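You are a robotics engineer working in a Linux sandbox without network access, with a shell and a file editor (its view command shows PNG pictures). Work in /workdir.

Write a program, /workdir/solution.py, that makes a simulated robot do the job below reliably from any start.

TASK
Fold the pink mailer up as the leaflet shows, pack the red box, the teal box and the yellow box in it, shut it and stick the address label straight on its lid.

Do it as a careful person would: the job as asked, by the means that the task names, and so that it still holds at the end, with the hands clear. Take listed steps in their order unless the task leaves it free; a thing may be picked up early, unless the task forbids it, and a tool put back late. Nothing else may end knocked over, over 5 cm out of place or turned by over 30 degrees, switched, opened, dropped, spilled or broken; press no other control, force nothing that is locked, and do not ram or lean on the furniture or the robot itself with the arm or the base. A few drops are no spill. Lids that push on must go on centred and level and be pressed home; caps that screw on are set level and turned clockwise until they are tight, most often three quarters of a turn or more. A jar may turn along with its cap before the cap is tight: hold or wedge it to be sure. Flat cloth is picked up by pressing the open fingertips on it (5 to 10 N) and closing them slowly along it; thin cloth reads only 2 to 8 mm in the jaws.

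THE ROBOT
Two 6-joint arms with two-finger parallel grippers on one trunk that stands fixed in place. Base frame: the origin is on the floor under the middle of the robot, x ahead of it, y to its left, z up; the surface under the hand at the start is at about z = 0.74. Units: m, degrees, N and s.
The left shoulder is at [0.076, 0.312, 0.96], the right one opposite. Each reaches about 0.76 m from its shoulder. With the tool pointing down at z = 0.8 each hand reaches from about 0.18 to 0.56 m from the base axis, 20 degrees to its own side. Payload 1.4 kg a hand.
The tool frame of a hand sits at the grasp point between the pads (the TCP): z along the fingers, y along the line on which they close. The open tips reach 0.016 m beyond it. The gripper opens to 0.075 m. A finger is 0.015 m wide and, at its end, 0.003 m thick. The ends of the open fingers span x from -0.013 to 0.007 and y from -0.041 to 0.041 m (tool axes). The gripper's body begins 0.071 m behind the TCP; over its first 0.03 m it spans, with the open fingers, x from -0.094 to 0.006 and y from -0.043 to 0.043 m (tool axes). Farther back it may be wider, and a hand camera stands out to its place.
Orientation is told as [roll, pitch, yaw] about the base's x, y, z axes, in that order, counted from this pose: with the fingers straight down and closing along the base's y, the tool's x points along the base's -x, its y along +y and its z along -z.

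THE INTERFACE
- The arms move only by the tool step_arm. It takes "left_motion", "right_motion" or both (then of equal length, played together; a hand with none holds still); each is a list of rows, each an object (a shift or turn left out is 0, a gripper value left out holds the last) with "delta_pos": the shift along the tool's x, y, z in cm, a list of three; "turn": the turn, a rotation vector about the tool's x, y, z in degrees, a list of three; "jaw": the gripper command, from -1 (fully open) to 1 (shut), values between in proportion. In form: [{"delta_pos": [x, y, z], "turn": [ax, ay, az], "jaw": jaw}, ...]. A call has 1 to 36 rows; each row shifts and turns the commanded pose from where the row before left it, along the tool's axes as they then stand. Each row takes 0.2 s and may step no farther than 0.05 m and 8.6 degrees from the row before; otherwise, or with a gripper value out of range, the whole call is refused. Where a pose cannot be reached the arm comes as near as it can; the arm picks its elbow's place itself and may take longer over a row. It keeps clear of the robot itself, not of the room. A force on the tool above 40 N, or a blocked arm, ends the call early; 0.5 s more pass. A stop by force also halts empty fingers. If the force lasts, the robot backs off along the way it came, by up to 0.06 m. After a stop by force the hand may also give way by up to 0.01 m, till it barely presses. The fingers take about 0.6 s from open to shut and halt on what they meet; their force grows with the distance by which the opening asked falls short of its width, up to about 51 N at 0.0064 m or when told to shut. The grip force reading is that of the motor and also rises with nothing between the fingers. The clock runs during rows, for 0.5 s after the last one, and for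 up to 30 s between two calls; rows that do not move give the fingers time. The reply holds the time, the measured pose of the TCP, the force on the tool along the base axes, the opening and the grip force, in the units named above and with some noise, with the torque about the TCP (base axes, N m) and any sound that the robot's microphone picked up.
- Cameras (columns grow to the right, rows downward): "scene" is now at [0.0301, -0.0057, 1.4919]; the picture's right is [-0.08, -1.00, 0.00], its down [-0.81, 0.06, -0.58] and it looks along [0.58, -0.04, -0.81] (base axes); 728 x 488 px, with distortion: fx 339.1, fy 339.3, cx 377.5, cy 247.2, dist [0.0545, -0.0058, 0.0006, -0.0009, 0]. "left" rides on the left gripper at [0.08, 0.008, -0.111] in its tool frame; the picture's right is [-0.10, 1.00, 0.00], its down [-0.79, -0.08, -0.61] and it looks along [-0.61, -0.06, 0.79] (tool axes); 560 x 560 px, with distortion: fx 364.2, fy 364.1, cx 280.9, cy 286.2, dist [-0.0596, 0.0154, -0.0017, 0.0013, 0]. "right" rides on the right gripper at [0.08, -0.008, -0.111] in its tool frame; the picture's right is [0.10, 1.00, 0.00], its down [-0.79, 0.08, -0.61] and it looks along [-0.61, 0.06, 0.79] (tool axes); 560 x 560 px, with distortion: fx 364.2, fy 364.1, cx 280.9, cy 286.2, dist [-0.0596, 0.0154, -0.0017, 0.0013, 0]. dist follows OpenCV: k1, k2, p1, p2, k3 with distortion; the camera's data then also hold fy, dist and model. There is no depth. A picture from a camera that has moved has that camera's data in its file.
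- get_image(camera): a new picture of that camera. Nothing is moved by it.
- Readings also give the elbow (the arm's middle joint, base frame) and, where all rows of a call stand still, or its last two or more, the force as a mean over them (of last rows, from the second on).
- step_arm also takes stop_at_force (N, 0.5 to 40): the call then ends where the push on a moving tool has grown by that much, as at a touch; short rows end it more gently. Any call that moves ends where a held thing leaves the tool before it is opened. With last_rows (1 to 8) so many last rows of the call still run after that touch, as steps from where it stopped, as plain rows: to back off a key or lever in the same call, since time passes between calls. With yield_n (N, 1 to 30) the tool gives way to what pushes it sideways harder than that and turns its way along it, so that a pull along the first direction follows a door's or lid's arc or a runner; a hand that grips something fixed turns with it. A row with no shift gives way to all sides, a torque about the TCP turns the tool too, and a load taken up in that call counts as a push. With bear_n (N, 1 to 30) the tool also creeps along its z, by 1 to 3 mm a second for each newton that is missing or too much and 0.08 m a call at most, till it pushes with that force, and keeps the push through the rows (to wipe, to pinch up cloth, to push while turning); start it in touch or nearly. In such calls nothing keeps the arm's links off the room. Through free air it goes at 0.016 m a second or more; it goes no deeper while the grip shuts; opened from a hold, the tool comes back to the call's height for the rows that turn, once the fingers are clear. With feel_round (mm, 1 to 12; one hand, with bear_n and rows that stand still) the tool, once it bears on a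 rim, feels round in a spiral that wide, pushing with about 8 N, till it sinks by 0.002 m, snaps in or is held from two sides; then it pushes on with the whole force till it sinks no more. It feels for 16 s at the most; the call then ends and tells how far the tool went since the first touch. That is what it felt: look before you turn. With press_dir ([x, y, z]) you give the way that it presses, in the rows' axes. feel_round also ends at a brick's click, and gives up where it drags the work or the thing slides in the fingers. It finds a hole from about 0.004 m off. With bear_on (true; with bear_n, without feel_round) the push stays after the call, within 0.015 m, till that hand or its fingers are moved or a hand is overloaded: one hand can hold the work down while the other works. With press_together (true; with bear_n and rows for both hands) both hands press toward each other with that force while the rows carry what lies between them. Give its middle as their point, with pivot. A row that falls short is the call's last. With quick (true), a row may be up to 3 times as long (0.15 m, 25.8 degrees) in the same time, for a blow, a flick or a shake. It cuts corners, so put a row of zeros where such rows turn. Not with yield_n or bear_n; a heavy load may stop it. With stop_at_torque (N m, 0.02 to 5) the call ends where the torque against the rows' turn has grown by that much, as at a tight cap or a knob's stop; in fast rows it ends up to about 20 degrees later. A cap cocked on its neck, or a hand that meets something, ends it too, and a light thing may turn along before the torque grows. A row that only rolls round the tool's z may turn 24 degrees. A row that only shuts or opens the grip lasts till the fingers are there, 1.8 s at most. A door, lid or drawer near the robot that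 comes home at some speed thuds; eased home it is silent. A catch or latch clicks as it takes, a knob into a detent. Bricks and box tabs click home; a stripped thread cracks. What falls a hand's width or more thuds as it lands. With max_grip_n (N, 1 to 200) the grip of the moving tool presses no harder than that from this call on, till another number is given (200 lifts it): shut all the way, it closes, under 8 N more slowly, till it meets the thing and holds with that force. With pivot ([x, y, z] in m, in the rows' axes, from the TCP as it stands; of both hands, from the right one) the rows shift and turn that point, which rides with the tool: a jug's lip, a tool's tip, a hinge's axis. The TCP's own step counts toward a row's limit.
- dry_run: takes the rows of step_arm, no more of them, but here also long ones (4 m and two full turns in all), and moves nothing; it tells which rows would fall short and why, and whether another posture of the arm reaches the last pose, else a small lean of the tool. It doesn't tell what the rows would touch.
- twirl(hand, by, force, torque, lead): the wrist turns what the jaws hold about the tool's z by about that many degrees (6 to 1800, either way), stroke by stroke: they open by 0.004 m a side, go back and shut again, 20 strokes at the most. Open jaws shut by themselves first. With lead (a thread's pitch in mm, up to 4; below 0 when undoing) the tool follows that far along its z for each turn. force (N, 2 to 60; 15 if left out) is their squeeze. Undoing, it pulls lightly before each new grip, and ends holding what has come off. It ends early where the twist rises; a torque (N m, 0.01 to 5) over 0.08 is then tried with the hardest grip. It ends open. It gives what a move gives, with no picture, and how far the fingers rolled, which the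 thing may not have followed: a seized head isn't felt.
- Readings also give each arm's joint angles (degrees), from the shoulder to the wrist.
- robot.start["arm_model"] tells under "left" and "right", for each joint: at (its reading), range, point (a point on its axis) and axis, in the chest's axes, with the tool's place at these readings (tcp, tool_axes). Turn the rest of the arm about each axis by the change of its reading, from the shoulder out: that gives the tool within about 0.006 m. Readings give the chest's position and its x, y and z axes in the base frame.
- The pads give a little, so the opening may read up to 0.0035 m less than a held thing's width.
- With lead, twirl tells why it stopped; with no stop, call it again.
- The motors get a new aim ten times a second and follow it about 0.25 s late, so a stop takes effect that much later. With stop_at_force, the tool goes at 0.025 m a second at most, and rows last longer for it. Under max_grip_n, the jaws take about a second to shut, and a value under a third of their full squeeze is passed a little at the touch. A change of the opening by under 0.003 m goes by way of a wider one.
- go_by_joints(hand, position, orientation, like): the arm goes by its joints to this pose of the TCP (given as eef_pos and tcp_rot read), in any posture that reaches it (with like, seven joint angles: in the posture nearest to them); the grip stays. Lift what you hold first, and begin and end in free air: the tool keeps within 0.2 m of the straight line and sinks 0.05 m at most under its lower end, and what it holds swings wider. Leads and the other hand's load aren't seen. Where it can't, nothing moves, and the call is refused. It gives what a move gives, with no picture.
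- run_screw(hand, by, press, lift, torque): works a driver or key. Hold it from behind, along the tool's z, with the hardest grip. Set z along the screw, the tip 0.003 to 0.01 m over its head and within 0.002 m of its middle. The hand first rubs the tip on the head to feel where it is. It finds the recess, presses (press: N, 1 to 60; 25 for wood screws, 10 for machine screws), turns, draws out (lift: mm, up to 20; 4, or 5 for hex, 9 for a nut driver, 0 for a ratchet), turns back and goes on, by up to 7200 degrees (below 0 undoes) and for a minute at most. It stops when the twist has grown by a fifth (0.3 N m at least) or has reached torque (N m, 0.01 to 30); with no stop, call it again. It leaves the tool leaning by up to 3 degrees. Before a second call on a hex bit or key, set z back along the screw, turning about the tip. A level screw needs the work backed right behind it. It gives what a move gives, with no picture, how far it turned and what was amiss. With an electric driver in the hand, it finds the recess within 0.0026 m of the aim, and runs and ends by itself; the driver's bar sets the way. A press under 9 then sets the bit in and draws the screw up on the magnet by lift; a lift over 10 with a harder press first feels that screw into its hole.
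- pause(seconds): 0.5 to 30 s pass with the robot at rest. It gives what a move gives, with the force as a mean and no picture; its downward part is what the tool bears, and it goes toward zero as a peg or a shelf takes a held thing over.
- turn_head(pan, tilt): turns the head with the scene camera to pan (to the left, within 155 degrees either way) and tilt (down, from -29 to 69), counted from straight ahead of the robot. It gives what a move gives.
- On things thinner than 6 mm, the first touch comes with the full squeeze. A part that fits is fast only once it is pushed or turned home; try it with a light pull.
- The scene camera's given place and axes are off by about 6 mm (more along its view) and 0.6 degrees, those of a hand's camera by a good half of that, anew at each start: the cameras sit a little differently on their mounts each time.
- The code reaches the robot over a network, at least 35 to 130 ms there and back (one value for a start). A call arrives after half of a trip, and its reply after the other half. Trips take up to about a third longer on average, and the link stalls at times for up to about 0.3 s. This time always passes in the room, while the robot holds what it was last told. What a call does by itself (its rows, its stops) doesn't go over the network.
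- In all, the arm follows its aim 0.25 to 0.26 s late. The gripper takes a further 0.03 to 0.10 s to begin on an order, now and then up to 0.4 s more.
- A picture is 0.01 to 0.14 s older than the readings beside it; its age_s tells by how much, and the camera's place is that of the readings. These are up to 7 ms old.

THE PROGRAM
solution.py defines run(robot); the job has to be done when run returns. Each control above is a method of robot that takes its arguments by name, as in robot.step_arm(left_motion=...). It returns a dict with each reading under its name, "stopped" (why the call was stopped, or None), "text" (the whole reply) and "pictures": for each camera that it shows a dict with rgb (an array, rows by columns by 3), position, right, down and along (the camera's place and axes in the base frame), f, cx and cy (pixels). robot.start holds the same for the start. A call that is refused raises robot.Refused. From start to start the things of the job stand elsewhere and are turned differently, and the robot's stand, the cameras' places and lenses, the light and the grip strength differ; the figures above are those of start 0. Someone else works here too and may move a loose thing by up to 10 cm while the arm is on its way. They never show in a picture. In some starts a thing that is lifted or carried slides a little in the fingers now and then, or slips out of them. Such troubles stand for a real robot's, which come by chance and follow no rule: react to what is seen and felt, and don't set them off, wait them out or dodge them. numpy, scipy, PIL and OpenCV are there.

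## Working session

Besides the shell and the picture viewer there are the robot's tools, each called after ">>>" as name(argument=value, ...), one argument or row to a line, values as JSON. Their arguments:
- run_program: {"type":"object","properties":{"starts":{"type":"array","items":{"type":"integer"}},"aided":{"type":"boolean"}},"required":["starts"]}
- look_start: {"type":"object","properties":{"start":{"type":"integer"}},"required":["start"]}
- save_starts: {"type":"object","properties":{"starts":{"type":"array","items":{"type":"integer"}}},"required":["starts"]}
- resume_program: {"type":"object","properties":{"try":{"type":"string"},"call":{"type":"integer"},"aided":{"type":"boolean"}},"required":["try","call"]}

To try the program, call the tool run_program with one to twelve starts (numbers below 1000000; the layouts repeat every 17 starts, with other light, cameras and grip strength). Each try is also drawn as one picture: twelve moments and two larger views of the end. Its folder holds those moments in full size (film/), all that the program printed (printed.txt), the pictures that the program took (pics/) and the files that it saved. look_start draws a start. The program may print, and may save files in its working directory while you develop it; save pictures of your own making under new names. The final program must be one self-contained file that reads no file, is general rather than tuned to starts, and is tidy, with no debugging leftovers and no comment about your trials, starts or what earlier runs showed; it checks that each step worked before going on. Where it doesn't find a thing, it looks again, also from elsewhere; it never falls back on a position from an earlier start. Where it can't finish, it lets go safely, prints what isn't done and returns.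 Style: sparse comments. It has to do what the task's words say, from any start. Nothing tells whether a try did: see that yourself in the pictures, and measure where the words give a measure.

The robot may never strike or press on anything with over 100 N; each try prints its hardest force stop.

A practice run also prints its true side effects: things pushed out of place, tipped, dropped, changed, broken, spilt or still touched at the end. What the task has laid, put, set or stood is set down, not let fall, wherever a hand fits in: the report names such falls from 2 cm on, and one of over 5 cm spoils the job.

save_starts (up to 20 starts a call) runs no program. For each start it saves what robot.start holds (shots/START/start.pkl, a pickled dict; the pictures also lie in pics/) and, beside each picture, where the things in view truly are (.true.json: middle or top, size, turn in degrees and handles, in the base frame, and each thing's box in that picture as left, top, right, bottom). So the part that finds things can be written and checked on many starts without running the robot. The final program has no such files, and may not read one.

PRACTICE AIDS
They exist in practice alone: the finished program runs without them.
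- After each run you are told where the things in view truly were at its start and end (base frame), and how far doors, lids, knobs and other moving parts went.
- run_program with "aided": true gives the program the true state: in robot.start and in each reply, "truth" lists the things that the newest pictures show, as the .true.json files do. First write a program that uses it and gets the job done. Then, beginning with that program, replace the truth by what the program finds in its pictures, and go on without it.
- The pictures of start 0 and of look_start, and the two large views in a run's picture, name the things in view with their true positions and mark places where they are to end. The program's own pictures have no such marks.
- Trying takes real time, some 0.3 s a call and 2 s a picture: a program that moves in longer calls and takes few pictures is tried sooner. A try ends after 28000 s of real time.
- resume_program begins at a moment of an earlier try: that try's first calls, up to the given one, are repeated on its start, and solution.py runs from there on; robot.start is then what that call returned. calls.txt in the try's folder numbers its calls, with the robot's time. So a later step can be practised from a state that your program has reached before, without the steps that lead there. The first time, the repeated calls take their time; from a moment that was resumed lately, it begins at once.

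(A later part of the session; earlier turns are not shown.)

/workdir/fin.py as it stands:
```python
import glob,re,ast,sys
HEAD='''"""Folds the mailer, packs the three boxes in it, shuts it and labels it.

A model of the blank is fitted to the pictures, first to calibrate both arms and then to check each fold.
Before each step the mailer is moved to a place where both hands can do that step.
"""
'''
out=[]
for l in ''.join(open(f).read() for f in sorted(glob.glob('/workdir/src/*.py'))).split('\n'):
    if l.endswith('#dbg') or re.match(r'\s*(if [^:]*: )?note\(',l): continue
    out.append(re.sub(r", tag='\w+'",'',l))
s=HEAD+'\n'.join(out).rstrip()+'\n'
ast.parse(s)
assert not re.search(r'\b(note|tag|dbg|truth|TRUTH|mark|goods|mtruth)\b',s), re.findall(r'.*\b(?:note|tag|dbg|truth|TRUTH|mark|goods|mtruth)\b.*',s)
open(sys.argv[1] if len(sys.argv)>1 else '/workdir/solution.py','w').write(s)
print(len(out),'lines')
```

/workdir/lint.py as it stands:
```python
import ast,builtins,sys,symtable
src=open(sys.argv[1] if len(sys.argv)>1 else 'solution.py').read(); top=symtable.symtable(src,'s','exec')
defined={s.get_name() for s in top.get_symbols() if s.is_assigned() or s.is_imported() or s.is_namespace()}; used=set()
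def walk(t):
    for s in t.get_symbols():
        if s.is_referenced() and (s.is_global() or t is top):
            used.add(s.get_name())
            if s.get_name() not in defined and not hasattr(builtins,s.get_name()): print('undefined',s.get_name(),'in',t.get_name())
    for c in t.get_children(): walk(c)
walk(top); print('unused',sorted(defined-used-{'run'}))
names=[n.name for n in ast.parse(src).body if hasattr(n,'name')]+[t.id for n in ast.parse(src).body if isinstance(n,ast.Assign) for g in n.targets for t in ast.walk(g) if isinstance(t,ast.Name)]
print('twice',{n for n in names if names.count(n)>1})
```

```bash
cd /workdir && grep -n "tag='down'" src/*.py | cut -c1-170; grep -h -A1 -E "^down " runs/09[89]_*/log.txt runs/100_*/log.txt | grep -v "^--" | paste - - | grep -P "\tgrip" | sed -E 's/^down +l c \[([^]]*)\] d \[([^]]*)\].*/\2/' | awk '{print $3}' | sort -n | uniq -c | tr '\n' ';'; echo; grep -hE "^down " runs/099_*/log.txt | awk -F'[][]' '{split($4,a," "); if (a[3]>5) print}' | cut -c1-110 | head -6; grep -nE "^def (peek|spread)|\.spread|LABEL|ConvexHull" solution.py | cut -c1-110; grep -n "#" solution.py | cut -c1-170
```

```text
src/j_pack.py:173:    m.go((*low[:2], low[2] + 20, low[3]), low, speed=0.06, tag='down')
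src/k_shut.py:103:        back.go(fork(tilt, 0, (-1.5, 0, -force)), speed=0.06, tag='down')
      1 -5;      2 -4;     11 -3;     17 -2;     16 -1;     12 0;      6 1;      3 2;      1 4;      1 7;
down     l c [27 6 67] d [-6 -6 21] w 74.5 F [5 1 12] | M348,-68,76 BW91 LID88 TF31
down     l c [23 6 61] d [-7 -6 21] w 74.5 F [4 1 14] | M348,-68,76 BW91 LID88 TF31
down     l c [23 6 61] d [-7 -6 20] w 74.5 F [3 2 12] | M348,-68,76 BW91 LID88 TF31
down     l c [23 6 61] d [-7 -6 19] w 74.5 F [3 2 14] | M348,-68,76 BW91 LID88 TF31
down     l c [23 6 61] d [-6 -6 19] w 74.2 F [2 0 18] | M348,-68,76 BW91 LID88 TF31
down     l c [26 2 69] d [-1 2 6] w 74.8 F [2 2 1] | M345,-72,75 BW91 LID51 TF119
16:from scipy.spatial import ConvexHull, cKDTree
391:        self.spread = dict(zip(self.keys, np.sqrt(np.diag(np.linalg.inv(info + np.eye(len(x))))) * self.sc
770:def spread(P, places):
838:FACES = [ConvexHull(P).equations for P in hand_parts(0)]
1027:def peek(m, shapes=({},)):
1956:LABEL = np.array([0.04, 0.025, 0])
1957:BORDERS = [(np.linspace(a, b, 14) * LABEL, n) for a, b, n in (
29:# errors of an arm: joint zeros, shift, sag, tilt of its foot, shift and turn of its camera
157:# balls that fill an arm, in mm: three along the forearm, three at the wrist, then the hand from its motor to its tip
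1684:# for each box: the place of the middle of its back face in the mailer, and the hands that may put it there
```

```bash
cd /workdir && grep -n "info" src/*.py | cut -c1-200; sed -i '/self\.spread = dict(zip(self\.keys/d' src/c_vis.py; grep -n -B6 -A3 "info" src/c_vis.py | cut -c1-170 | tail -24
```

```text
src/c_vis.py:118:                info = J.T @ (J * w[:, None])
src/c_vis.py:119:                step = -np.linalg.solve(info + np.eye(len(x)), J.T @ (w * r) + x)
src/c_vis.py:122:        self.info = info / np.outer(self.scale, self.scale)
src/c_vis.py:123:        self.spread = dict(zip(self.keys, np.sqrt(np.diag(np.linalg.inv(info + np.eye(len(x))))) * self.scale))
src/e_cal.py:64:            noise = np.linalg.inv(fit.info + np.diag([1e3] * 3 + [0.01] * 3)) + np.diag([0.0008] * 3 + [0.15] * 3) ** 2
112-            r = miss(x)
113-            J = np.array([miss(x + 0.01 * u) - r for u in np.eye(len(x))]).T / 0.01
114-            step = np.zeros(len(x))
115-            for part in (0.5, 0.3, 0.2, 0.2):
116-                soft = max(part * reach, 1.5)
117-                w = (1 + ((r + J @ step) / soft) ** 2) ** -2 / (1.5 + 0.4 * soft) ** 2
118:                info = J.T @ (J * w[:, None])
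119:                step = -np.linalg.solve(info + np.eye(len(x)), J.T @ (w * r) + x)
120-            x = x + step
121-        self.state, self.e = self.unpack(x)
122:        self.info = info / np.outer(self.scale, self.scale)
123-        self.edges = i, goal, n, miss(x)
124-        self.count = (abs(self.edges[3]) < 2).sum()
125-        self.share = self.count / len(ok)
```

```bash
cd /workdir && python3 fin.py && python3 lint.py solution.py && python3 -c "import solution" && grep -c "\.spread" solution.py; cp -r src old/src_103; cp solution.py old/final_103.py
```

```text
2166 lines
unused ['ConvexHull', 'LABEL', 'pack']
twice set()
0
```

>>> run_program(
  starts=[102,103,104,105,107,109,111,112,114,116,117,118],
  aided=false,
)

```text
start 102: the program ran to its end; ended at 1046 s after 668 calls; force stops 0; side effects: none; picture: runs/103_start102/film.png
truly, at the start (base frame, m): pink mailer middle [0.481, -0.059, 0.741], turned -115.0 degrees; red box middle [0.594, 0.277, 0.759], turned -89.0 degrees; pink mailer inside top [0.485, -0.061, 0.742], turned -115.0 degrees; teal box middle [0.509, 0.276, 0.76], turned -89.0 degrees; yellow box middle [0.424, 0.275, 0.759], turned -89.0 degrees; address label middle [0.445, -0.393, 0.815], turned -78.0 degrees; pink mailer right front ear middle [0.356, -0.125, 0.741], turned to -0.0 degrees (shut 90.0, open 0.0); pink mailer front wall middle [0.403, -0.022, 0.741], turned to 0.0 degrees (shut 90.0, open 0.0); pink mailer right outer wall middle [0.429, -0.169, 0.741], turned to -0.0 degrees (shut 90.0, open 0.0); pink mailer right wall top middle [0.415, -0.2, 0.741], turned to 0.0 degrees (shut 90.0, open 0.0); pink mailer right inner wall middle [0.401, -0.229, 0.741], turned to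 0.0 degrees (shut 90.0, open 0.0); pink mailer right back ear middle [0.51, -0.198, 0.741], turned to 0.0 degrees (shut 90.0, open 0.0); pink mailer left front ear middle [0.452, 0.08, 0.741], turned to -0.0 degrees (shut 90.0, open 0.0); pink mailer back wall middle [0.56, -0.096, 0.741], turned to -0.0 degrees (shut 90.0, open 0.0); pink mailer left outer wall middle [0.533, 0.051, 0.741], turned to -0.0 degrees (shut 90.0, open 0.0); pink mailer left wall top middle [0.548, 0.081, 0.741], turned to 0.0 degrees (shut 90.0, open 0.0)
truly, at the end (base frame, m): address label middle [0.422, -0.004, 0.802], turned -12.0 degrees; label feeder middle [0.487, -0.384, 0.777], turned -78.0 degrees; purple gift board middle [0.509, 0.276, 0.745], turned -89.0 degrees; pink mailer left wall top middle [0.313, 0.02, 0.803], turned to 87.9 degrees (shut 90.0, open 0.0); pink mailer left lid wing middle [0.319, 0.019, 0.778], turned to 89.9 degrees (shut 90.0, open 0.0); pink mailer left outer wall middle [0.311, 0.02, 0.772], turned to 89.6 degrees (shut 90.0, open 0.0); pink mailer back wall middle [0.411, 0.056, 0.772], turned to 90.1 degrees (shut 90.0, open 0.0); pink mailer lid middle [0.4, 0.003, 0.801], turned to 92.1 degrees (shut 90.0, open 0.0)
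truly, parts that move: pink mailer right front ear turns from 90 (shut) to 0 (open) degrees: -0 at the start, -30.5 to 172 on the way, 89.5 at the end; pink mailer front wall turns from 90 (shut) to 0 (open) degrees: 0 at the start, 0 to 151.5 on the way, 90.4 at the end; pink mailer right outer wall turns from 90 (shut) to 0 (open) degrees: -0 at the start, -0.1 to 90.4 on the way, 89.6 at the end; pink mailer right wall top turns from 90 (shut) to 0 (open) degrees: 0 at the start, -0.3 to 103.6 on the way, 87.9 at the end; pink mailer right inner wall turns from 90 (shut) to 0 (open) degrees: 0 at the start, 0 to 99.7 on the way, 91.4 at the end; pink mailer right back ear turns from 90 (shut) to 0 (open) degrees: 0 at the start, -79.5 to 172 on the way, 89.5 at the end; pink mailer left front ear turns from 90 (shut) to 0 (open) degrees: -0 at the start, -30.5 to 172 on the way, 89.5 at the end; pink mailer back wall turns from 90 (shut) to 0 (open) degrees: -0 at the start, -0.2 to 167.6 on the way, 90.1 at the end
The mailer is folded, packed, shut and labelled.

start 103: the program ran to its end; ended at 913 s after 579 calls; force stops 0; side effects: none; picture: runs/103_start103/film.png
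truly, at the start (base frame, m): pink mailer middle [0.379, -0.101, 0.741], turned -126.0 degrees; red box middle [0.489, 0.211, 0.759], turned -87.0 degrees; pink mailer inside top [0.382, -0.103, 0.742], turned -126.0 degrees; teal box middle [0.404, 0.207, 0.76], turned -87.0 degrees; yellow box middle [0.319, 0.203, 0.759], turned -87.0 degrees; address label middle [0.387, -0.503, 0.815], turned -103.0 degrees; pink mailer right outer wall middle [0.306, -0.199, 0.741], turned to -0.0 degrees (shut 90.0, open 0.0); pink mailer right front ear middle [0.243, -0.141, 0.741], turned to -0.0 degrees (shut 90.0, open 0.0); pink mailer right wall top middle [0.286, -0.225, 0.741], turned to 0.0 degrees (shut 90.0, open 0.0); pink mailer front wall middle [0.309, -0.049, 0.741], turned to 0.0 degrees (shut 90.0, open 0.0); pink mailer right inner wall middle [0.267, -0.252, 0.741], turned to 0.0 degrees (shut 90.0, open 0.0); pink mailer right back ear middle [0.38, -0.242, 0.741], turned to 0.0 degrees (shut 90.0, open 0.0); pink mailer back wall middle [0.449, -0.152, 0.741], turned to -0.0 degrees (shut 90.0, open 0.0); pink mailer left front ear middle [0.377, 0.041, 0.741], turned to -0.0 degrees (shut 90.0, open 0.0); pink mailer left outer wall middle [0.451, -0.002, 0.741], turned to -0.0 degrees (shut 90.0, open 0.0); pink mailer right lid wing middle [0.456, -0.289, 0.741], turned to 0.0 degrees (shut 90.0, open 0.0)
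truly, at the end (base frame, m): address label middle [0.356, -0.003, 0.802], turned -11.0 degrees; label feeder middle [0.429, -0.513, 0.777], turned -103.0 degrees; purple gift board middle [0.404, 0.207, 0.745], turned -87.0 degrees; pink mailer left wall top middle [0.247, 0.018, 0.803], turned to 87.5 degrees (shut 90.0, open 0.0); pink mailer back wall middle [0.345, 0.055, 0.772], turned to 91.0 degrees (shut 90.0, open 0.0); pink mailer left lid wing middle [0.253, 0.016, 0.778], turned to 91.3 degrees (shut 90.0, open 0.0); pink mailer left outer wall middle [0.245, 0.018, 0.772], turned to 89.6 degrees (shut 90.0, open 0.0); yellow polishing cloth middle [0.54, 0.377, 0.757], its own corners [[0.442, 0.399, 0.741], [0.482, 0.38, 0.742], [0.617, 0.332, 0.741], [0.603, 0.462, 0.741]], 27% lying open; pink mailer lid middle [0.334, 0.001, 0.801], turned to 91.2 degrees (shut 90.0, open 0.0); pink mailer right wall top middle [0.421, -0.017, 0.803], turned to 88.1 degrees (shut 90.0, open 0.0); pink mailer right lid wing middle [0.415, -0.016, 0.778], turned to 90.5 degrees (shut 90.0, open 0.0); pink mailer right inner wall middle [0.418, -0.016, 0.773], turned to 91.2 degrees (shut 90.0, open 0.0)
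truly, parts that move: pink mailer right outer wall turns from 90 (shut) to 0 (open) degrees: -0 at the start, -0 to 90.4 on the way, 89.6 at the end; pink mailer right front ear turns from 90 (shut) to 0 (open) degrees: -0 at the start, -19.2 to 172 on the way, 89.5 at the end; pink mailer right wall top turns from 90 (shut) to 0 (open) degrees: 0 at the start, 0 to 103.4 on the way, 88.1 at the end; pink mailer front wall turns from 90 (shut) to 0 (open) degrees: 0 at the start, 0 to 147.1 on the way, 89.4 at the end; pink mailer right inner wall turns from 90 (shut) to 0 (open) degrees: 0 at the start, 0 to 97.6 on the way, 91.2 at the end; pink mailer right back ear turns from 90 (shut) to 0 (open) degrees: 0 at the start, -76.1 to 172 on the way, 89.5 at the end; pink mailer back wall turns from 90 (shut) to 0 (open) degrees: -0 at the start, -0.1 to 167.1 on the way, 91 at the end; pink mailer left front ear turns from 90 (shut) to 0 (open) degrees: -0 at the start, -19.2 to 172 on the way, 89.5 at the end
Trouble at "shut the lid": the mailer cannot be seen
The mailer is folded, packed, shut and labelled.

start 104: the program ran to its end; ended at 1008 s after 646 calls; force stops 0; side effects: none; picture: runs/103_start104/film.png
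truly, at the start (base frame, m): pink mailer middle [0.495, 0.087, 0.741], turned 170.0 degrees; red box middle [0.374, 0.336, 0.759], turned 79.0 degrees; pink mailer inside top [0.495, 0.083, 0.742], turned 170.0 degrees; teal box middle [0.458, 0.32, 0.76], turned 79.0 degrees; yellow box middle [0.541, 0.303, 0.759], turned 79.0 degrees; address label middle [0.432, -0.351, 0.815], turned -75.0 degrees; pink mailer right lid wing middle [0.36, -0.066, 0.741], turned to 0.0 degrees (shut 90.0, open 0.0); pink mailer right back ear middle [0.369, 0.023, 0.741], turned to 0.0 degrees (shut 90.0, open 0.0); pink mailer right inner wall middle [0.31, 0.12, 0.741], turned to 0.0 degrees (shut 90.0, open 0.0); pink mailer right wall top middle [0.343, 0.114, 0.741], turned to 0.0 degrees (shut 90.0, open 0.0); pink mailer lid middle [0.465, -0.084, 0.741], turned to 0.0 degrees (shut 90.0, open 0.0); pink mailer right outer wall middle [0.375, 0.108, 0.741], turned to -0.0 degrees (shut 90.0, open 0.0); pink mailer tuck flap middle [0.45, -0.165, 0.741], turned to -0.0 degrees (shut 90.0, open 0.0); pink mailer back wall middle [0.48, 0.001, 0.741], turned to -0.0 degrees (shut 90.0, open 0.0); pink mailer right front ear middle [0.399, 0.191, 0.741], turned to -0.0 degrees (shut 90.0, open 0.0); pink mailer left lid wing middle [0.569, -0.103, 0.741], turned to 0.0 degrees (shut 90.0, open 0.0)
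truly, at the end (base frame, m): address label middle [0.404, 0.022, 0.802], turned -10.0 degrees; purple gift board middle [0.458, 0.32, 0.745], turned 79.0 degrees; pink mailer left wall top middle [0.293, 0.043, 0.803], turned to 87.8 degrees (shut 90.0, open 0.0); label feeder middle [0.474, -0.34, 0.777], turned -75.0 degrees; pink mailer left lid wing middle [0.299, 0.042, 0.778], turned to 89.7 degrees (shut 90.0, open 0.0); pink mailer left outer wall middle [0.291, 0.043, 0.772], turned to 89.6 degrees (shut 90.0, open 0.0); pink mailer back wall middle [0.391, 0.081, 0.772], turned to 90.1 degrees (shut 90.0, open 0.0); pink mailer lid middle [0.381, 0.027, 0.801], turned to 92.1 degrees (shut 90.0, open 0.0); pink mailer right wall top middle [0.468, 0.009, 0.803], turned to 88.0 degrees (shut 90.0, open 0.0); pink mailer tuck flap middle [0.37, -0.027, 0.771], turned to 87.5 degrees (shut 90.0, open 0.0); pink mailer front wall middle [0.37, -0.029, 0.772], turned to 90.1 degrees (shut 90.0, open 0.0); pink mailer right lid wing middle [0.461, 0.011, 0.778], turned to 90.5 degrees (shut 90.0, open 0.0)
truly, parts that move: pink mailer right lid wing turns from 90 (shut) to 0 (open) degrees: 0 at the start, -1.5 to 172 on the way, 90.5 at the end; pink mailer right back ear turns from 90 (shut) to 0 (open) degrees: 0 at the start, -81.9 to 172 on the way, 89.5 at the end; pink mailer right inner wall turns from 90 (shut) to 0 (open) degrees: 0 at the start, 0 to 96.7 on the way, 91.3 at the end; pink mailer right wall top turns from 90 (shut) to 0 (open) degrees: 0 at the start, -0.2 to 103.8 on the way, 88 at the end; pink mailer lid turns from 90 (shut) to 0 (open) degrees: 0 at the start, -36.7 to 92.3 on the way, 92.1 at the end; pink mailer right outer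 wall turns from 90 (shut) to 0 (open) degrees: -0 at the start, -0.2 to 90.5 on the way, 89.6 at the end; pink mailer tuck flap turns from 90 (shut) to 0 (open) degrees: -0 at the start, -10.2 to 104.6 on the way, 87.5 at the end; pink mailer back wall turns from 90 (shut) to 0 (open) degrees: -0 at the start, -0.2 to 168.2 on the way, 90.1 at the end
The mailer is folded, packed, shut and labelled.

start 105: the program ran to its end; ended at 1118 s after 680 calls; force stops 1, the hardest at 40 N; side effects: none; picture: runs/103_start105/film.png
truly, at the start (base frame, m): pink mailer middle [0.494, -0.256, 0.741], turned 24.0 degrees; red box middle [0.354, 0.074, 0.759], turned 111.0 degrees; pink mailer inside top [0.493, -0.252, 0.742], turned 24.0 degrees; teal box middle [0.433, 0.105, 0.76], turned 111.0 degrees; yellow box middle [0.512, 0.136, 0.759], turned 111.0 degrees; address label middle [0.422, -0.557, 0.815], turned -69.0 degrees; pink mailer tuck flap middle [0.391, -0.022, 0.741], turned to -0.0 degrees (shut 90.0, open 0.0); pink mailer left lid wing middle [0.327, -0.139, 0.741], turned to 0.0 degrees (shut 90.0, open 0.0); pink mailer left back ear middle [0.356, -0.224, 0.741], turned to 0.0 degrees (shut 90.0, open 0.0); purple gift board middle [0.433, 0.105, 0.745], turned 111.0 degrees; pink mailer lid middle [0.425, -0.098, 0.741], turned to 0.0 degrees (shut 90.0, open 0.0); pink mailer left wall top middle [0.352, -0.319, 0.741], turned to 0.0 degrees (shut 90.0, open 0.0); pink mailer left outer wall middle [0.383, -0.305, 0.741], turned to -0.0 degrees (shut 90.0, open 0.0); pink mailer left inner wall middle [0.322, -0.332, 0.741], turned to 0.0 degrees (shut 90.0, open 0.0); pink mailer back wall middle [0.459,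 -0.176, 0.741], turned to -0.0 degrees (shut 90.0, open 0.0); pink mailer left front ear middle [0.425, -0.38, 0.741], turned to -0.0 degrees (shut 90.0, open 0.0)
truly, at the end (base frame, m): address label middle [0.373, -0.083, 0.802], turned -10.0 degrees; label feeder middle [0.462, -0.542, 0.777], turned -69.0 degrees; purple gift board middle [0.432, 0.108, 0.745], turned 110.0 degrees; yellow polishing cloth middle [0.59, 0.327, 0.757], its own corners [[0.492, 0.349, 0.741], [0.532, 0.33, 0.742], [0.667, 0.282, 0.741], [0.653, 0.412, 0.741]], 27% lying open; pink mailer front wall middle [0.34, -0.135, 0.772], turned to 89.2 degrees (shut 90.0, open 0.0); pink mailer tuck flap middle [0.341, -0.133, 0.771], turned to 88.7 degrees (shut 90.0, open 0.0); pink mailer back wall middle [0.362, -0.026, 0.772], turned to 91.2 degrees (shut 90.0, open 0.0); pink mailer left wall top middle [0.264, -0.063, 0.803], turned to 88.3 degrees (shut 90.0, open 0.0); pink mailer left lid wing middle [0.27, -0.064, 0.778], turned to 90.3 degrees (shut 90.0, open 0.0); pink mailer left outer wall middle [0.262, -0.062, 0.772], turned to 89.6 degrees (shut 90.0, open 0.0)
truly, parts that move: pink mailer tuck flap turns from 90 (shut) to 0 (open) degrees: -0 at the start, -9.8 to 125.5 on the way, 88.7 at the end; pink mailer left lid wing turns from 90 (shut) to 0 (open) degrees: 0 at the start, 0 to 172.1 on the way, 90.3 at the end; pink mailer left back ear turns from 90 (shut) to 0 (open) degrees: 0 at the start, -42.3 to 172 on the way, 89.5 at the end; pink mailer lid turns from 90 (shut) to 0 (open) degrees: 0 at the start, -42 to 91.4 on the way, 90.9 at the end; pink mailer left wall top turns from 90 (shut) to 0 (open) degrees: 0 at the start, 0 to 102.8 on the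 way, 88.3 at the end; pink mailer left outer wall turns from 90 (shut) to 0 (open) degrees: -0 at the start, -0.5 to 90.5 on the way, 89.6 at the end; pink mailer left inner wall turns from 90 (shut) to 0 (open) degrees: 0 at the start, 0 to 103.7 on the way, 91 at the end; pink mailer back wall turns from 90 (shut) to 0 (open) degrees: -0 at the start, -0.1 to 168.3 on the way, 91.2 at the end
Trouble at "fold the back wall": stopped in row 3 (right hand): the force on the tool passed its limit at 40 N (the readings are from after the stop); the commanded pose is now the measured one
The mailer is folded, packed, shut and labelled.

start 107: the program ran to its end; ended at 288 s after 175 calls; force stops 1, the hardest at 40 N; side effects: none; picture: runs/103_start107/film.png
truly, at the start (base frame, m): pink mailer middle [0.427, -0.176, 0.741], turned -110.0 degrees; red box middle [0.524, 0.158, 0.759], turned -91.0 degrees; pink mailer inside top [0.431, -0.178, 0.742], turned -110.0 degrees; teal box middle [0.439, 0.16, 0.76], turned -91.0 degrees; yellow box middle [0.354, 0.161, 0.759], turned -91.0 degrees; address label middle [0.467, -0.48, 0.815], turned -98.0 degrees; pink mailer right front ear middle [0.308, -0.253, 0.741], turned to -0.0 degrees (shut 90.0, open 0.0); pink mailer front wall middle [0.345, -0.147, 0.741], turned to 0.0 degrees (shut 90.0, open 0.0); pink mailer right outer wall middle [0.385, -0.291, 0.741], turned to -0.0 degrees (shut 90.0, open 0.0); pink mailer right wall top middle [0.374, -0.322, 0.741], turned to 0.0 degrees (shut 90.0, open 0.0); pink mailer right inner wall middle [0.362, -0.353, 0.741], turned to 0.0 degrees (shut 90.0, open 0.0); pink mailer right back ear middle [0.468, -0.312, 0.741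], turned to 0.0 degrees (shut 90.0, open 0.0); pink mailer back wall middle [0.509, -0.206, 0.741], turned to -0.0 degrees (shut 90.0, open 0.0); pink mailer left front ear middle [0.385, -0.041, 0.741], turned to -0.0 degrees (shut 90.0, open 0.0); pink mailer left outer wall middle [0.469, -0.062, 0.741], turned to -0.0 degrees (shut 90.0, open 0.0); pink mailer left wall top middle [0.48, -0.03, 0.741], turned to 0.0 degrees (shut 90.0, open 0.0)
truly, at the end (base frame, m): pink mailer middle [0.408, -0.09, 0.741], turned 179.0 degrees; red box middle [0.524, 0.158, 0.759], turned -91.0 degrees; pink mailer inside top [0.408, -0.094, 0.742], turned 179.0 degrees; teal box middle [0.439, 0.16, 0.76], turned -91.0 degrees; yellow box middle [0.354, 0.161, 0.759], turned -91.0 degrees; address label middle [0.467, -0.48, 0.815], turned -98.0 degrees; purple gift board middle [0.439, 0.16, 0.745], turned -91.0 degrees; pink mailer right lid wing middle [0.301, -0.139, 0.859], turned to -0.9 degrees (shut 90.0, open 0.0); label feeder middle [0.51, -0.486, 0.777], turned -98.0 degrees; pink mailer right back ear middle [0.299, -0.157, 0.772], turned to -37.5 degrees (shut 90.0, open 0.0); pink mailer tuck flap middle [0.407, -0.139, 0.94], turned to 1.9 degrees (shut 90.0, open 0.0); pink mailer right front ear middle [0.296, -0.012, 0.762], turned to 0.0 degrees (shut 90.0, open 0.0); pink mailer lid middle [0.407, -0.14, 0.858], turned to -5.3 degrees (shut 90.0, open 0.0); yellow polishing cloth middle [0.59, 0.377, 0.757], its own corners [[0.492, 0.399, 0.741], [0.532, 0.38, 0.742], [0.667, 0.332, 0.741], [0.653, 0.462, 0.741]], 27% lying open; pink mailer front wall middle [0.409, -0.012, 0.763], turned to 45.7 degrees (shut 90.0, open 0.0); pink mailer back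 wall middle [0.407, -0.143, 0.772], turned to 95.2 degrees (shut 90.0, open 0.0)
truly, parts that move: pink mailer right front ear turns from 90 (shut) to 0 (open) degrees: -0 at the start, -0 to 0.1 on the way, 0 at the end; pink mailer front wall turns from 90 (shut) to 0 (open) degrees: 0 at the start, 0 to 105.8 on the way, 45.7 at the end; pink mailer right outer wall turns from 90 (shut) to 0 (open) degrees: -0 at the start, -0 to 0.7 on the way, 0 at the end; pink mailer right wall top turns from 90 (shut) to 0 (open) degrees: 0 at the start, -0.2 to 0.1 on the way, 0.1 at the end; pink mailer right inner wall turns from 90 (shut) to 0 (open) degrees: 0 at the start, 0 to 0.3 on the way, 0.3 at the end; pink mailer right back ear turns from 90 (shut) to 0 (open) degrees: 0 at the start, -76.6 to 1 on the way, -37.5 at the end; pink mailer back wall turns from 90 (shut) to 0 (open) degrees: -0 at the start, -0.1 to 167 on the way, 95.2 at the end; pink mailer left front ear turns from 90 (shut) to 0 (open) degrees: -0 at the start, -0 to -0 on the way, -0 at the end
Trouble at "find the mailer": the flat mailer was not found
Stopped, as the mailer is out of sight or out of shape. Not done: fold the back wall, crease the front wall, fold the left ears in, fold the right ears in, roll the right wall, roll the left wall, pack the teal box, pack the yellow box, pack the red box, fold the left wing, fold the right wing, find the label, shut the lid, stick the label on

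start 109: the program ran to its end; ended at 973 s after 626 calls; force stops 0; side effects: none; picture: runs/103_start109/film.png
truly, at the start (base frame, m): pink mailer middle [0.344, -0.25, 0.741], turned -111.0 degrees; red box middle [0.529, 0.121, 0.759], turned -91.0 degrees; pink mailer inside top [0.348, -0.251, 0.742], turned -111.0 degrees; teal box middle [0.444, 0.123, 0.76], turned -91.0 degrees; yellow box middle [0.359, 0.125, 0.759], turned -91.0 degrees; address label middle [0.365, -0.507, 0.815], turned -122.0 degrees; pink mailer front wall middle [0.263, -0.219, 0.741], turned to 0.0 degrees (shut 90.0, open 0.0); pink mailer right front ear middle [0.223, -0.325, 0.741], turned to -0.0 degrees (shut 90.0, open 0.0); pink mailer right outer wall middle [0.3, -0.364, 0.741], turned to -0.0 degrees (shut 90.0, open 0.0); pink mailer right wall top middle [0.288, -0.395, 0.741], turned to 0.0 degrees (shut 90.0, open 0.0); pink mailer back wall middle [0.425, -0.281, 0.741], turned to -0.0 degrees (shut 90.0, open 0.0); pink mailer right back ear middle [0.383, -0.386, 0.741], turned to 0.0 degrees (shut 90.0, open 0.0); pink mailer left front ear middle [0.305, -0.113, 0.741], turned to -0.0 degrees (shut 90.0, open 0.0); pink mailer right inner wall middle [0.276, -0.425, 0.741], turned to 0.0 degrees (shut 90.0, open 0.0); pink mailer left outer wall middle [0.388, -0.136, 0.741], turned to -0.0 degrees (shut 90.0, open 0.0); pink mailer left inner wall middle [0.411, -0.074, 0.741], turned to 0.0 degrees (shut 90.0, open 0.0)
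truly, at the end (base frame, m): address label middle [0.345, -0.084, 0.802], turned -11.0 degrees; label feeder middle [0.402, -0.529, 0.777], turned -122.0 degrees; purple gift board middle [0.444, 0.123, 0.745], turned -91.0 degrees; yellow polishing cloth middle [0.54, 0.327, 0.757], its own corners [[0.442, 0.349, 0.741], [0.482, 0.33, 0.742], [0.617, 0.282, 0.741], [0.603, 0.412, 0.741]], 27% lying open; pink mailer front wall middle [0.309, -0.135, 0.772], turned to 89.4 degrees (shut 90.0, open 0.0); pink mailer tuck flap middle [0.309, -0.133, 0.771], turned to 88.4 degrees (shut 90.0, open 0.0); pink mailer back wall middle [0.333, -0.026, 0.772], turned to 91.0 degrees (shut 90.0, open 0.0); pink mailer left wall top middle [0.234, -0.061, 0.803], turned to 87.7 degrees (shut 90.0, open 0.0); pink mailer left lid wing middle [0.24, -0.063, 0.778], turned to 89.1 degrees (shut 90.0, open 0.0); pink mailer left outer wall middle [0.232, -0.061, 0.772], turned to 89.6 degrees (shut 90.0, open 0.0); pink mailer lid middle [0.321, -0.08, 0.801], turned to 91.2 degrees (shut 90.0, open 0.0)
truly, parts that move: pink mailer front wall turns from 90 (shut) to 0 (open) degrees: 0 at the start, 0 to 151.5 on the way, 89.4 at the end; pink mailer right front ear turns from 90 (shut) to 0 (open) degrees: -0 at the start, -30 to 172 on the way, 89.5 at the end; pink mailer right outer wall turns from 90 (shut) to 0 (open) degrees: -0 at the start, -0.1 to 90.4 on the way, 89.6 at the end; pink mailer right wall top turns from 90 (shut) to 0 (open) degrees: 0 at the start, 0 to 103.8 on the way, 88.2 at the end; pink mailer back wall turns from 90 (shut) to 0 (open) degrees: -0 at the start, -0.2 to 167.5 on the way, 91 at the end; pink mailer right back ear turns from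 90 (shut) to 0 (open) degrees: 0 at the start, -79.8 to 172 on the way, 89.5 at the end; pink mailer left front ear turns from 90 (shut) to 0 (open) degrees: -0 at the start, -30 to 172 on the way, 89.5 at the end; pink mailer right inner wall turns from 90 (shut) to 0 (open) degrees: 0 at the start, 0 to 108.3 on the way, 91.1 at the end
The mailer is folded, packed, shut and labelled.

start 111: the program ran to its end; ended at 919 s after 608 calls; force stops 0; side effects: none; picture: runs/103_start111/film.png
truly, at the start (base frame, m): pink mailer middle [0.345, -0.153, 0.741], turned -106.0 degrees; red box middle [0.289, 0.187, 0.759], turned 160.0 degrees; pink mailer inside top [0.349, -0.154, 0.742], turned -106.0 degrees; teal box middle [0.318, 0.267, 0.76], turned 160.0 degrees; yellow box middle [0.347, 0.347, 0.759], turned 160.0 degrees; address label middle [0.392, -0.471, 0.815], turned -122.0 degrees; pink mailer front wall middle [0.262, -0.129, 0.741], turned to 0.0 degrees (shut 90.0, open 0.0); pink mailer right front ear middle [0.231, -0.238, 0.741], turned to -0.0 degrees (shut 90.0, open 0.0); pink mailer left inner wall middle [0.398, 0.027, 0.741], turned to 0.0 degrees (shut 90.0, open 0.0); pink mailer right outer wall middle [0.311, -0.27, 0.741], turned to -0.0 degrees (shut 90.0, open 0.0); purple gift board middle [0.318, 0.267, 0.745], turned 160.0 degrees; pink mailer left front ear middle [0.295, -0.021, 0.741], turned to -0.0 degrees (shut 90.0, open 0.0); pink mailer left wall top middle [0.389, -0.004, 0.741], turned to 0.0 degrees (shut 90.0, open 0.0); pink mailer right wall top middle [0.302, -0.302, 0.741], turned to 0.0 degrees (shut 90.0, open 0.0); pink mailer back wall middle [0.429, -0.178, 0.741],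 turned to -0.0 degrees (shut 90.0, open 0.0); pink mailer left outer wall middle [0.38, -0.036, 0.741], turned to -0.0 degrees (shut 90.0, open 0.0)
truly, at the end (base frame, m): address label middle [0.358, -0.031, 0.802], turned -8.0 degrees; purple gift board middle [0.318, 0.267, 0.745], turned 160.0 degrees; label feeder middle [0.429, -0.494, 0.777], turned -122.0 degrees; pink mailer back wall middle [0.346, 0.028, 0.772], turned to 90.2 degrees (shut 90.0, open 0.0); pink mailer left wall top middle [0.248, -0.011, 0.803], turned to 88.1 degrees (shut 90.0, open 0.0); yellow polishing cloth middle [0.54, 0.377, 0.757], its own corners [[0.442, 0.399, 0.741], [0.482, 0.38, 0.742], [0.617, 0.332, 0.741], [0.603, 0.462, 0.741]], 27% lying open; pink mailer left lid wing middle [0.255, -0.012, 0.778], turned to 90.5 degrees (shut 90.0, open 0.0); pink mailer left outer wall middle [0.246, -0.011, 0.772], turned to 89.6 degrees (shut 90.0, open 0.0); pink mailer lid middle [0.336, -0.026, 0.801], turned to 92.0 degrees (shut 90.0, open 0.0)
truly, parts that move: pink mailer front wall turns from 90 (shut) to 0 (open) degrees: 0 at the start, 0 to 144.6 on the way, 90.3 at the end; pink mailer right front ear turns from 90 (shut) to 0 (open) degrees: -0 at the start, -11.1 to 172 on the way, 89.5 at the end; pink mailer left inner wall turns from 90 (shut) to 0 (open) degrees: 0 at the start, 0 to 109.5 on the way, 91.2 at the end; pink mailer right outer wall turns from 90 (shut) to 0 (open) degrees: -0 at the start, -0.1 to 90.5 on the way, 89.6 at the end; pink mailer left front ear turns from 90 (shut) to 0 (open) degrees: -0 at the start, -11.1 to 172 on the way, 89.5 at the end; pink mailer left wall top turns from 90 (shut) to 0 (open) degrees: 0 at the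 start, -0.2 to 102.9 on the way, 88.1 at the end; pink mailer right wall top turns from 90 (shut) to 0 (open) degrees: 0 at the start, -0.1 to 102.3 on the way, 88.4 at the end; pink mailer back wall turns from 90 (shut) to 0 (open) degrees: -0 at the start, -0.1 to 163 on the way, 90.2 at the end
The mailer is folded, packed, shut and labelled.

start 112: the program ran to its end; ended at 1058 s after 670 calls; force stops 0; side effects: none; picture: runs/103_start112/film.png
truly, at the start (base frame, m): pink mailer middle [0.449, 0.056, 0.741], turned -52.0 degrees; red box middle [0.506, 0.323, 0.761], turned -109.0 degrees; pink mailer inside top [0.452, 0.059, 0.742], turned -52.0 degrees; teal box middle [0.425, 0.351, 0.761], turned -109.0 degrees; yellow box middle [0.345, 0.378, 0.76], turned -109.0 degrees; address label middle [0.462, -0.295, 0.815], turned -72.0 degrees; pink mailer front wall middle [0.381, 0.003, 0.741], turned to 0.0 degrees (shut 90.0, open 0.0); pink mailer left inner wall middle [0.333, 0.204, 0.741], turned to -0.0 degrees (shut 90.0, open 0.0); pink mailer left front ear middle [0.312, 0.092, 0.741], turned to 0.0 degrees (shut 90.0, open 0.0); purple gift board middle [0.425, 0.351, 0.746], turned -109.0 degrees; pink mailer left wall top middle [0.353, 0.178, 0.741], turned to -0.0 degrees (shut 90.0, open 0.0); pink mailer right front ear middle [0.452, -0.085, 0.741], turned to 0.0 degrees (shut 90.0, open 0.0); pink mailer left outer wall middle [0.374, 0.152, 0.741], turned to -0.0 degrees (shut 90.0, open 0.0); pink mailer left back ear middle [0.446, 0.198, 0.741], turned to -0.0 degrees (shut 90.0, open 0.0); pink mailer left lid wing middle [0.52, 0.247, 0.741], turned to -0.1 degrees (shut 90.0, open 0.0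); pink mailer right outer wall middle [0.525, -0.039, 0.741], turned to 0.0 degrees (shut 90.0, open 0.0)
truly, at the end (base frame, m): address label middle [0.381, 0.072, 0.802], turned -10.0 degrees; pink mailer left wall top middle [0.272, 0.095, 0.803], turned to 88.3 degrees (shut 90.0, open 0.0); purple gift board middle [0.427, 0.348, 0.745], turned -110.0 degrees; pink mailer left lid wing middle [0.278, 0.093, 0.778], turned to 90.1 degrees (shut 90.0, open 0.0); pink mailer left outer wall middle [0.27, 0.095, 0.772], turned to 89.6 degrees (shut 90.0, open 0.0); pink mailer back wall middle [0.369, 0.133, 0.772], turned to 91.2 degrees (shut 90.0, open 0.0); pink mailer lid middle [0.359, 0.078, 0.801], turned to 90.9 degrees (shut 90.0, open 0.0); pink mailer right wall top middle [0.446, 0.062, 0.803], turned to 88.4 degrees (shut 90.0, open 0.0); pink mailer tuck flap middle [0.349, 0.025, 0.771], turned to 88.7 degrees (shut 90.0, open 0.0); pink mailer front wall middle [0.349, 0.023, 0.772], turned to 89.0 degrees (shut 90.0, open 0.0); pink mailer right lid wing middle [0.44, 0.063, 0.778], turned to 91.2 degrees (shut 90.0, open 0.0); pink mailer right inner wall middle [0.444, 0.063, 0.773], turned to 90.9 degrees (shut 90.0, open 0.0); pink mailer right outer wall middle [0.449, 0.062, 0.772], turned to 89.6 degrees (shut 90.0, open 0.0); label feeder middle [0.504, -0.283, 0.777], turned -73.0 degrees
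truly, parts that move: pink mailer front wall turns from 90 (shut) to 0 (open) degrees: 0 at the start, 0 to 146.4 on the way, 89 at the end; pink mailer left inner wall turns from 90 (shut) to 0 (open) degrees: -0 at the start, -0.2 to 92.2 on the way, 91.1 at the end; pink mailer left front ear turns from 90 (shut) to 0 (open) degrees: 0 at the start, -16.1 to 172 on the way, 89.5 at the end; pink mailer left wall top turns from 90 (shut) to 0 (open) degrees: -0 at the start, -0.3 to 103.8 on the way, 88.3 at the end; pink mailer right front ear turns from 90 (shut) to 0 (open) degrees: 0 at the start, -16.1 to 172 on the way, 89.5 at the end; pink mailer left outer wall turns from 90 (shut) to 0 (open) degrees: -0 at the start, -0.1 to 90.4 on the way, 89.6 at the end; pink mailer left back ear turns from 90 (shut) to 0 (open) degrees: -0 at the start, -54.9 to 172 on the way, 89.5 at the end; pink mailer left lid wing turns from 90 (shut) to 0 (open) degrees: -0.1 at the start, -4.2 to 172.1 on the way, 90.1 at the end
The mailer is folded, packed, shut and labelled.

start 114: the program ran to its end; ended at 1067 s after 672 calls; force stops 0; side effects: none; picture: runs/103_start114/film.png
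truly, at the start (base frame, m): pink mailer middle [0.298, -0.154, 0.741], turned -75.0 degrees; red box middle [0.44, 0.131, 0.759], turned -105.0 degrees; pink mailer inside top [0.301, -0.153, 0.742], turned -75.0 degrees; teal box middle [0.358, 0.154, 0.76], turned -105.0 degrees; yellow box middle [0.276, 0.177, 0.759], turned -105.0 degrees; address label middle [0.309, -0.462, 0.815], turned -119.0 degrees; pink mailer right outer wall middle [0.33, -0.272, 0.741], turned to -0.0 degrees (shut 90.0, open 0.0); pink mailer right wall top middle [0.339, -0.304, 0.741], turned to 0.0 degrees (shut 90.0, open 0.0); pink mailer right back ear middle [0.41, -0.241, 0.741], turned to 0.0 degrees (shut 90.0, open 0.0); pink mailer right front ear middle [0.245, -0.286, 0.741], turned to -0.0 degrees (shut 90.0, open 0.0); pink mailer back wall middle [0.381, -0.131, 0.741], turned to -0.0 degrees (shut 90.0, open 0.0); pink mailer right inner wall middle [0.348, -0.336, 0.741], turned to 0.0 degrees (shut 90.0, open 0.0); pink mailer front wall middle [0.214, -0.177, 0.741], turned to 0.0 degrees (shut 90.0, open 0.0); pink mailer right lid wing middle [0.494, -0.21, 0.741], turned to 0.0 degrees (shut 90.0, open 0.0); pink mailer lid middle [0.464, -0.108, 0.741], turned to -0.0 degrees (shut 90.0, open 0.0); yellow polishing cloth middle [0.49, 0.377, 0.757], its own corners [[0.392, 0.399, 0.741], [0.432, 0.38, 0.742], [0.567, 0.332, 0.741], [0.553, 0.462, 0.741]], 27% lying open
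truly, at the end (base frame, m): address label middle [0.364, -0.068, 0.802], turned -10.0 degrees; label feeder middle [0.362, -0.559, 0.777], turned -108.0 degrees; purple gift board middle [0.358, 0.154, 0.745], turned -105.0 degrees; yellow polishing cloth middle [0.49, 0.377, 0.757], its own corners [[0.392, 0.399, 0.741], [0.432, 0.38, 0.742], [0.567, 0.332, 0.741], [0.553, 0.462, 0.741]], 27% lying open; pink mailer back wall middle [0.351, -0.011, 0.772], turned to 91.1 degrees (shut 90.0, open 0.0); pink mailer left wall top middle [0.254, -0.049, 0.803], turned to 86.6 degrees (shut 90.0, open 0.0); teal display cloth middle [0.505, -0.686, 0.766], its own corners [[0.503, -0.673, 0.741], [0.583, -0.716, 0.741], [0.518, -0.709, 0.793], [0.403, -0.631, 0.741]], 19% lying open; pink mailer left lid wing middle [0.26, -0.051, 0.778], turned to 90.6 degrees (shut 90.0, open 0.0); pink mailer left outer wall middle [0.251, -0.049, 0.772], turned to 89.6 degrees (shut 90.0, open 0.0); pink mailer front wall middle [0.331, -0.121, 0.772], turned to 88.9 degrees (shut 90.0, open 0.0); pink mailer tuck flap middle [0.331, -0.119, 0.771], turned to 88.5 degrees (shut 90.0, open 0.0); pink mailer lid middle [0.341, -0.065, 0.801], turned to 91.1 degrees (shut 90.0, open 0.0)
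truly, parts that move: pink mailer right outer wall turns from 90 (shut) to 0 (open) degrees: -0 at the start, -0.1 to 90.5 on the way, 89.6 at the end; pink mailer right wall top turns from 90 (shut) to 0 (open) degrees: 0 at the start, -0.3 to 103.7 on the way, 88.5 at the end; pink mailer right back ear turns from 90 (shut) to 0 (open) degrees: 0 at the start, -81.9 to 172 on the way, 89.5 at the end; pink mailer right front ear turns from 90 (shut) to 0 (open) degrees: -0 at the start, -14.9 to 172 on the way, 89.5 at the end; pink mailer back wall turns from 90 (shut) to 0 (open) degrees: -0 at the start, -0.1 to 168.2 on the way, 91.1 at the end; pink mailer right inner wall turns from 90 (shut) to 0 (open) degrees: 0 at the start, 0 to 98.5 on the way, 90.9 at the end; pink mailer front wall turns from 90 (shut) to 0 (open) degrees: 0 at the start, 0 to 145.4 on the way, 88.9 at the end; pink mailer right lid wing turns from 90 (shut) to 0 (open) degrees: 0 at the start, -1.1 to 172 on the way, 89.4 at the end
The mailer is folded, packed, shut and labelled.

start 116: the program ran to its end; ended at 964 s after 600 calls; force stops 0; side effects: none; picture: runs/103_start116/film.png
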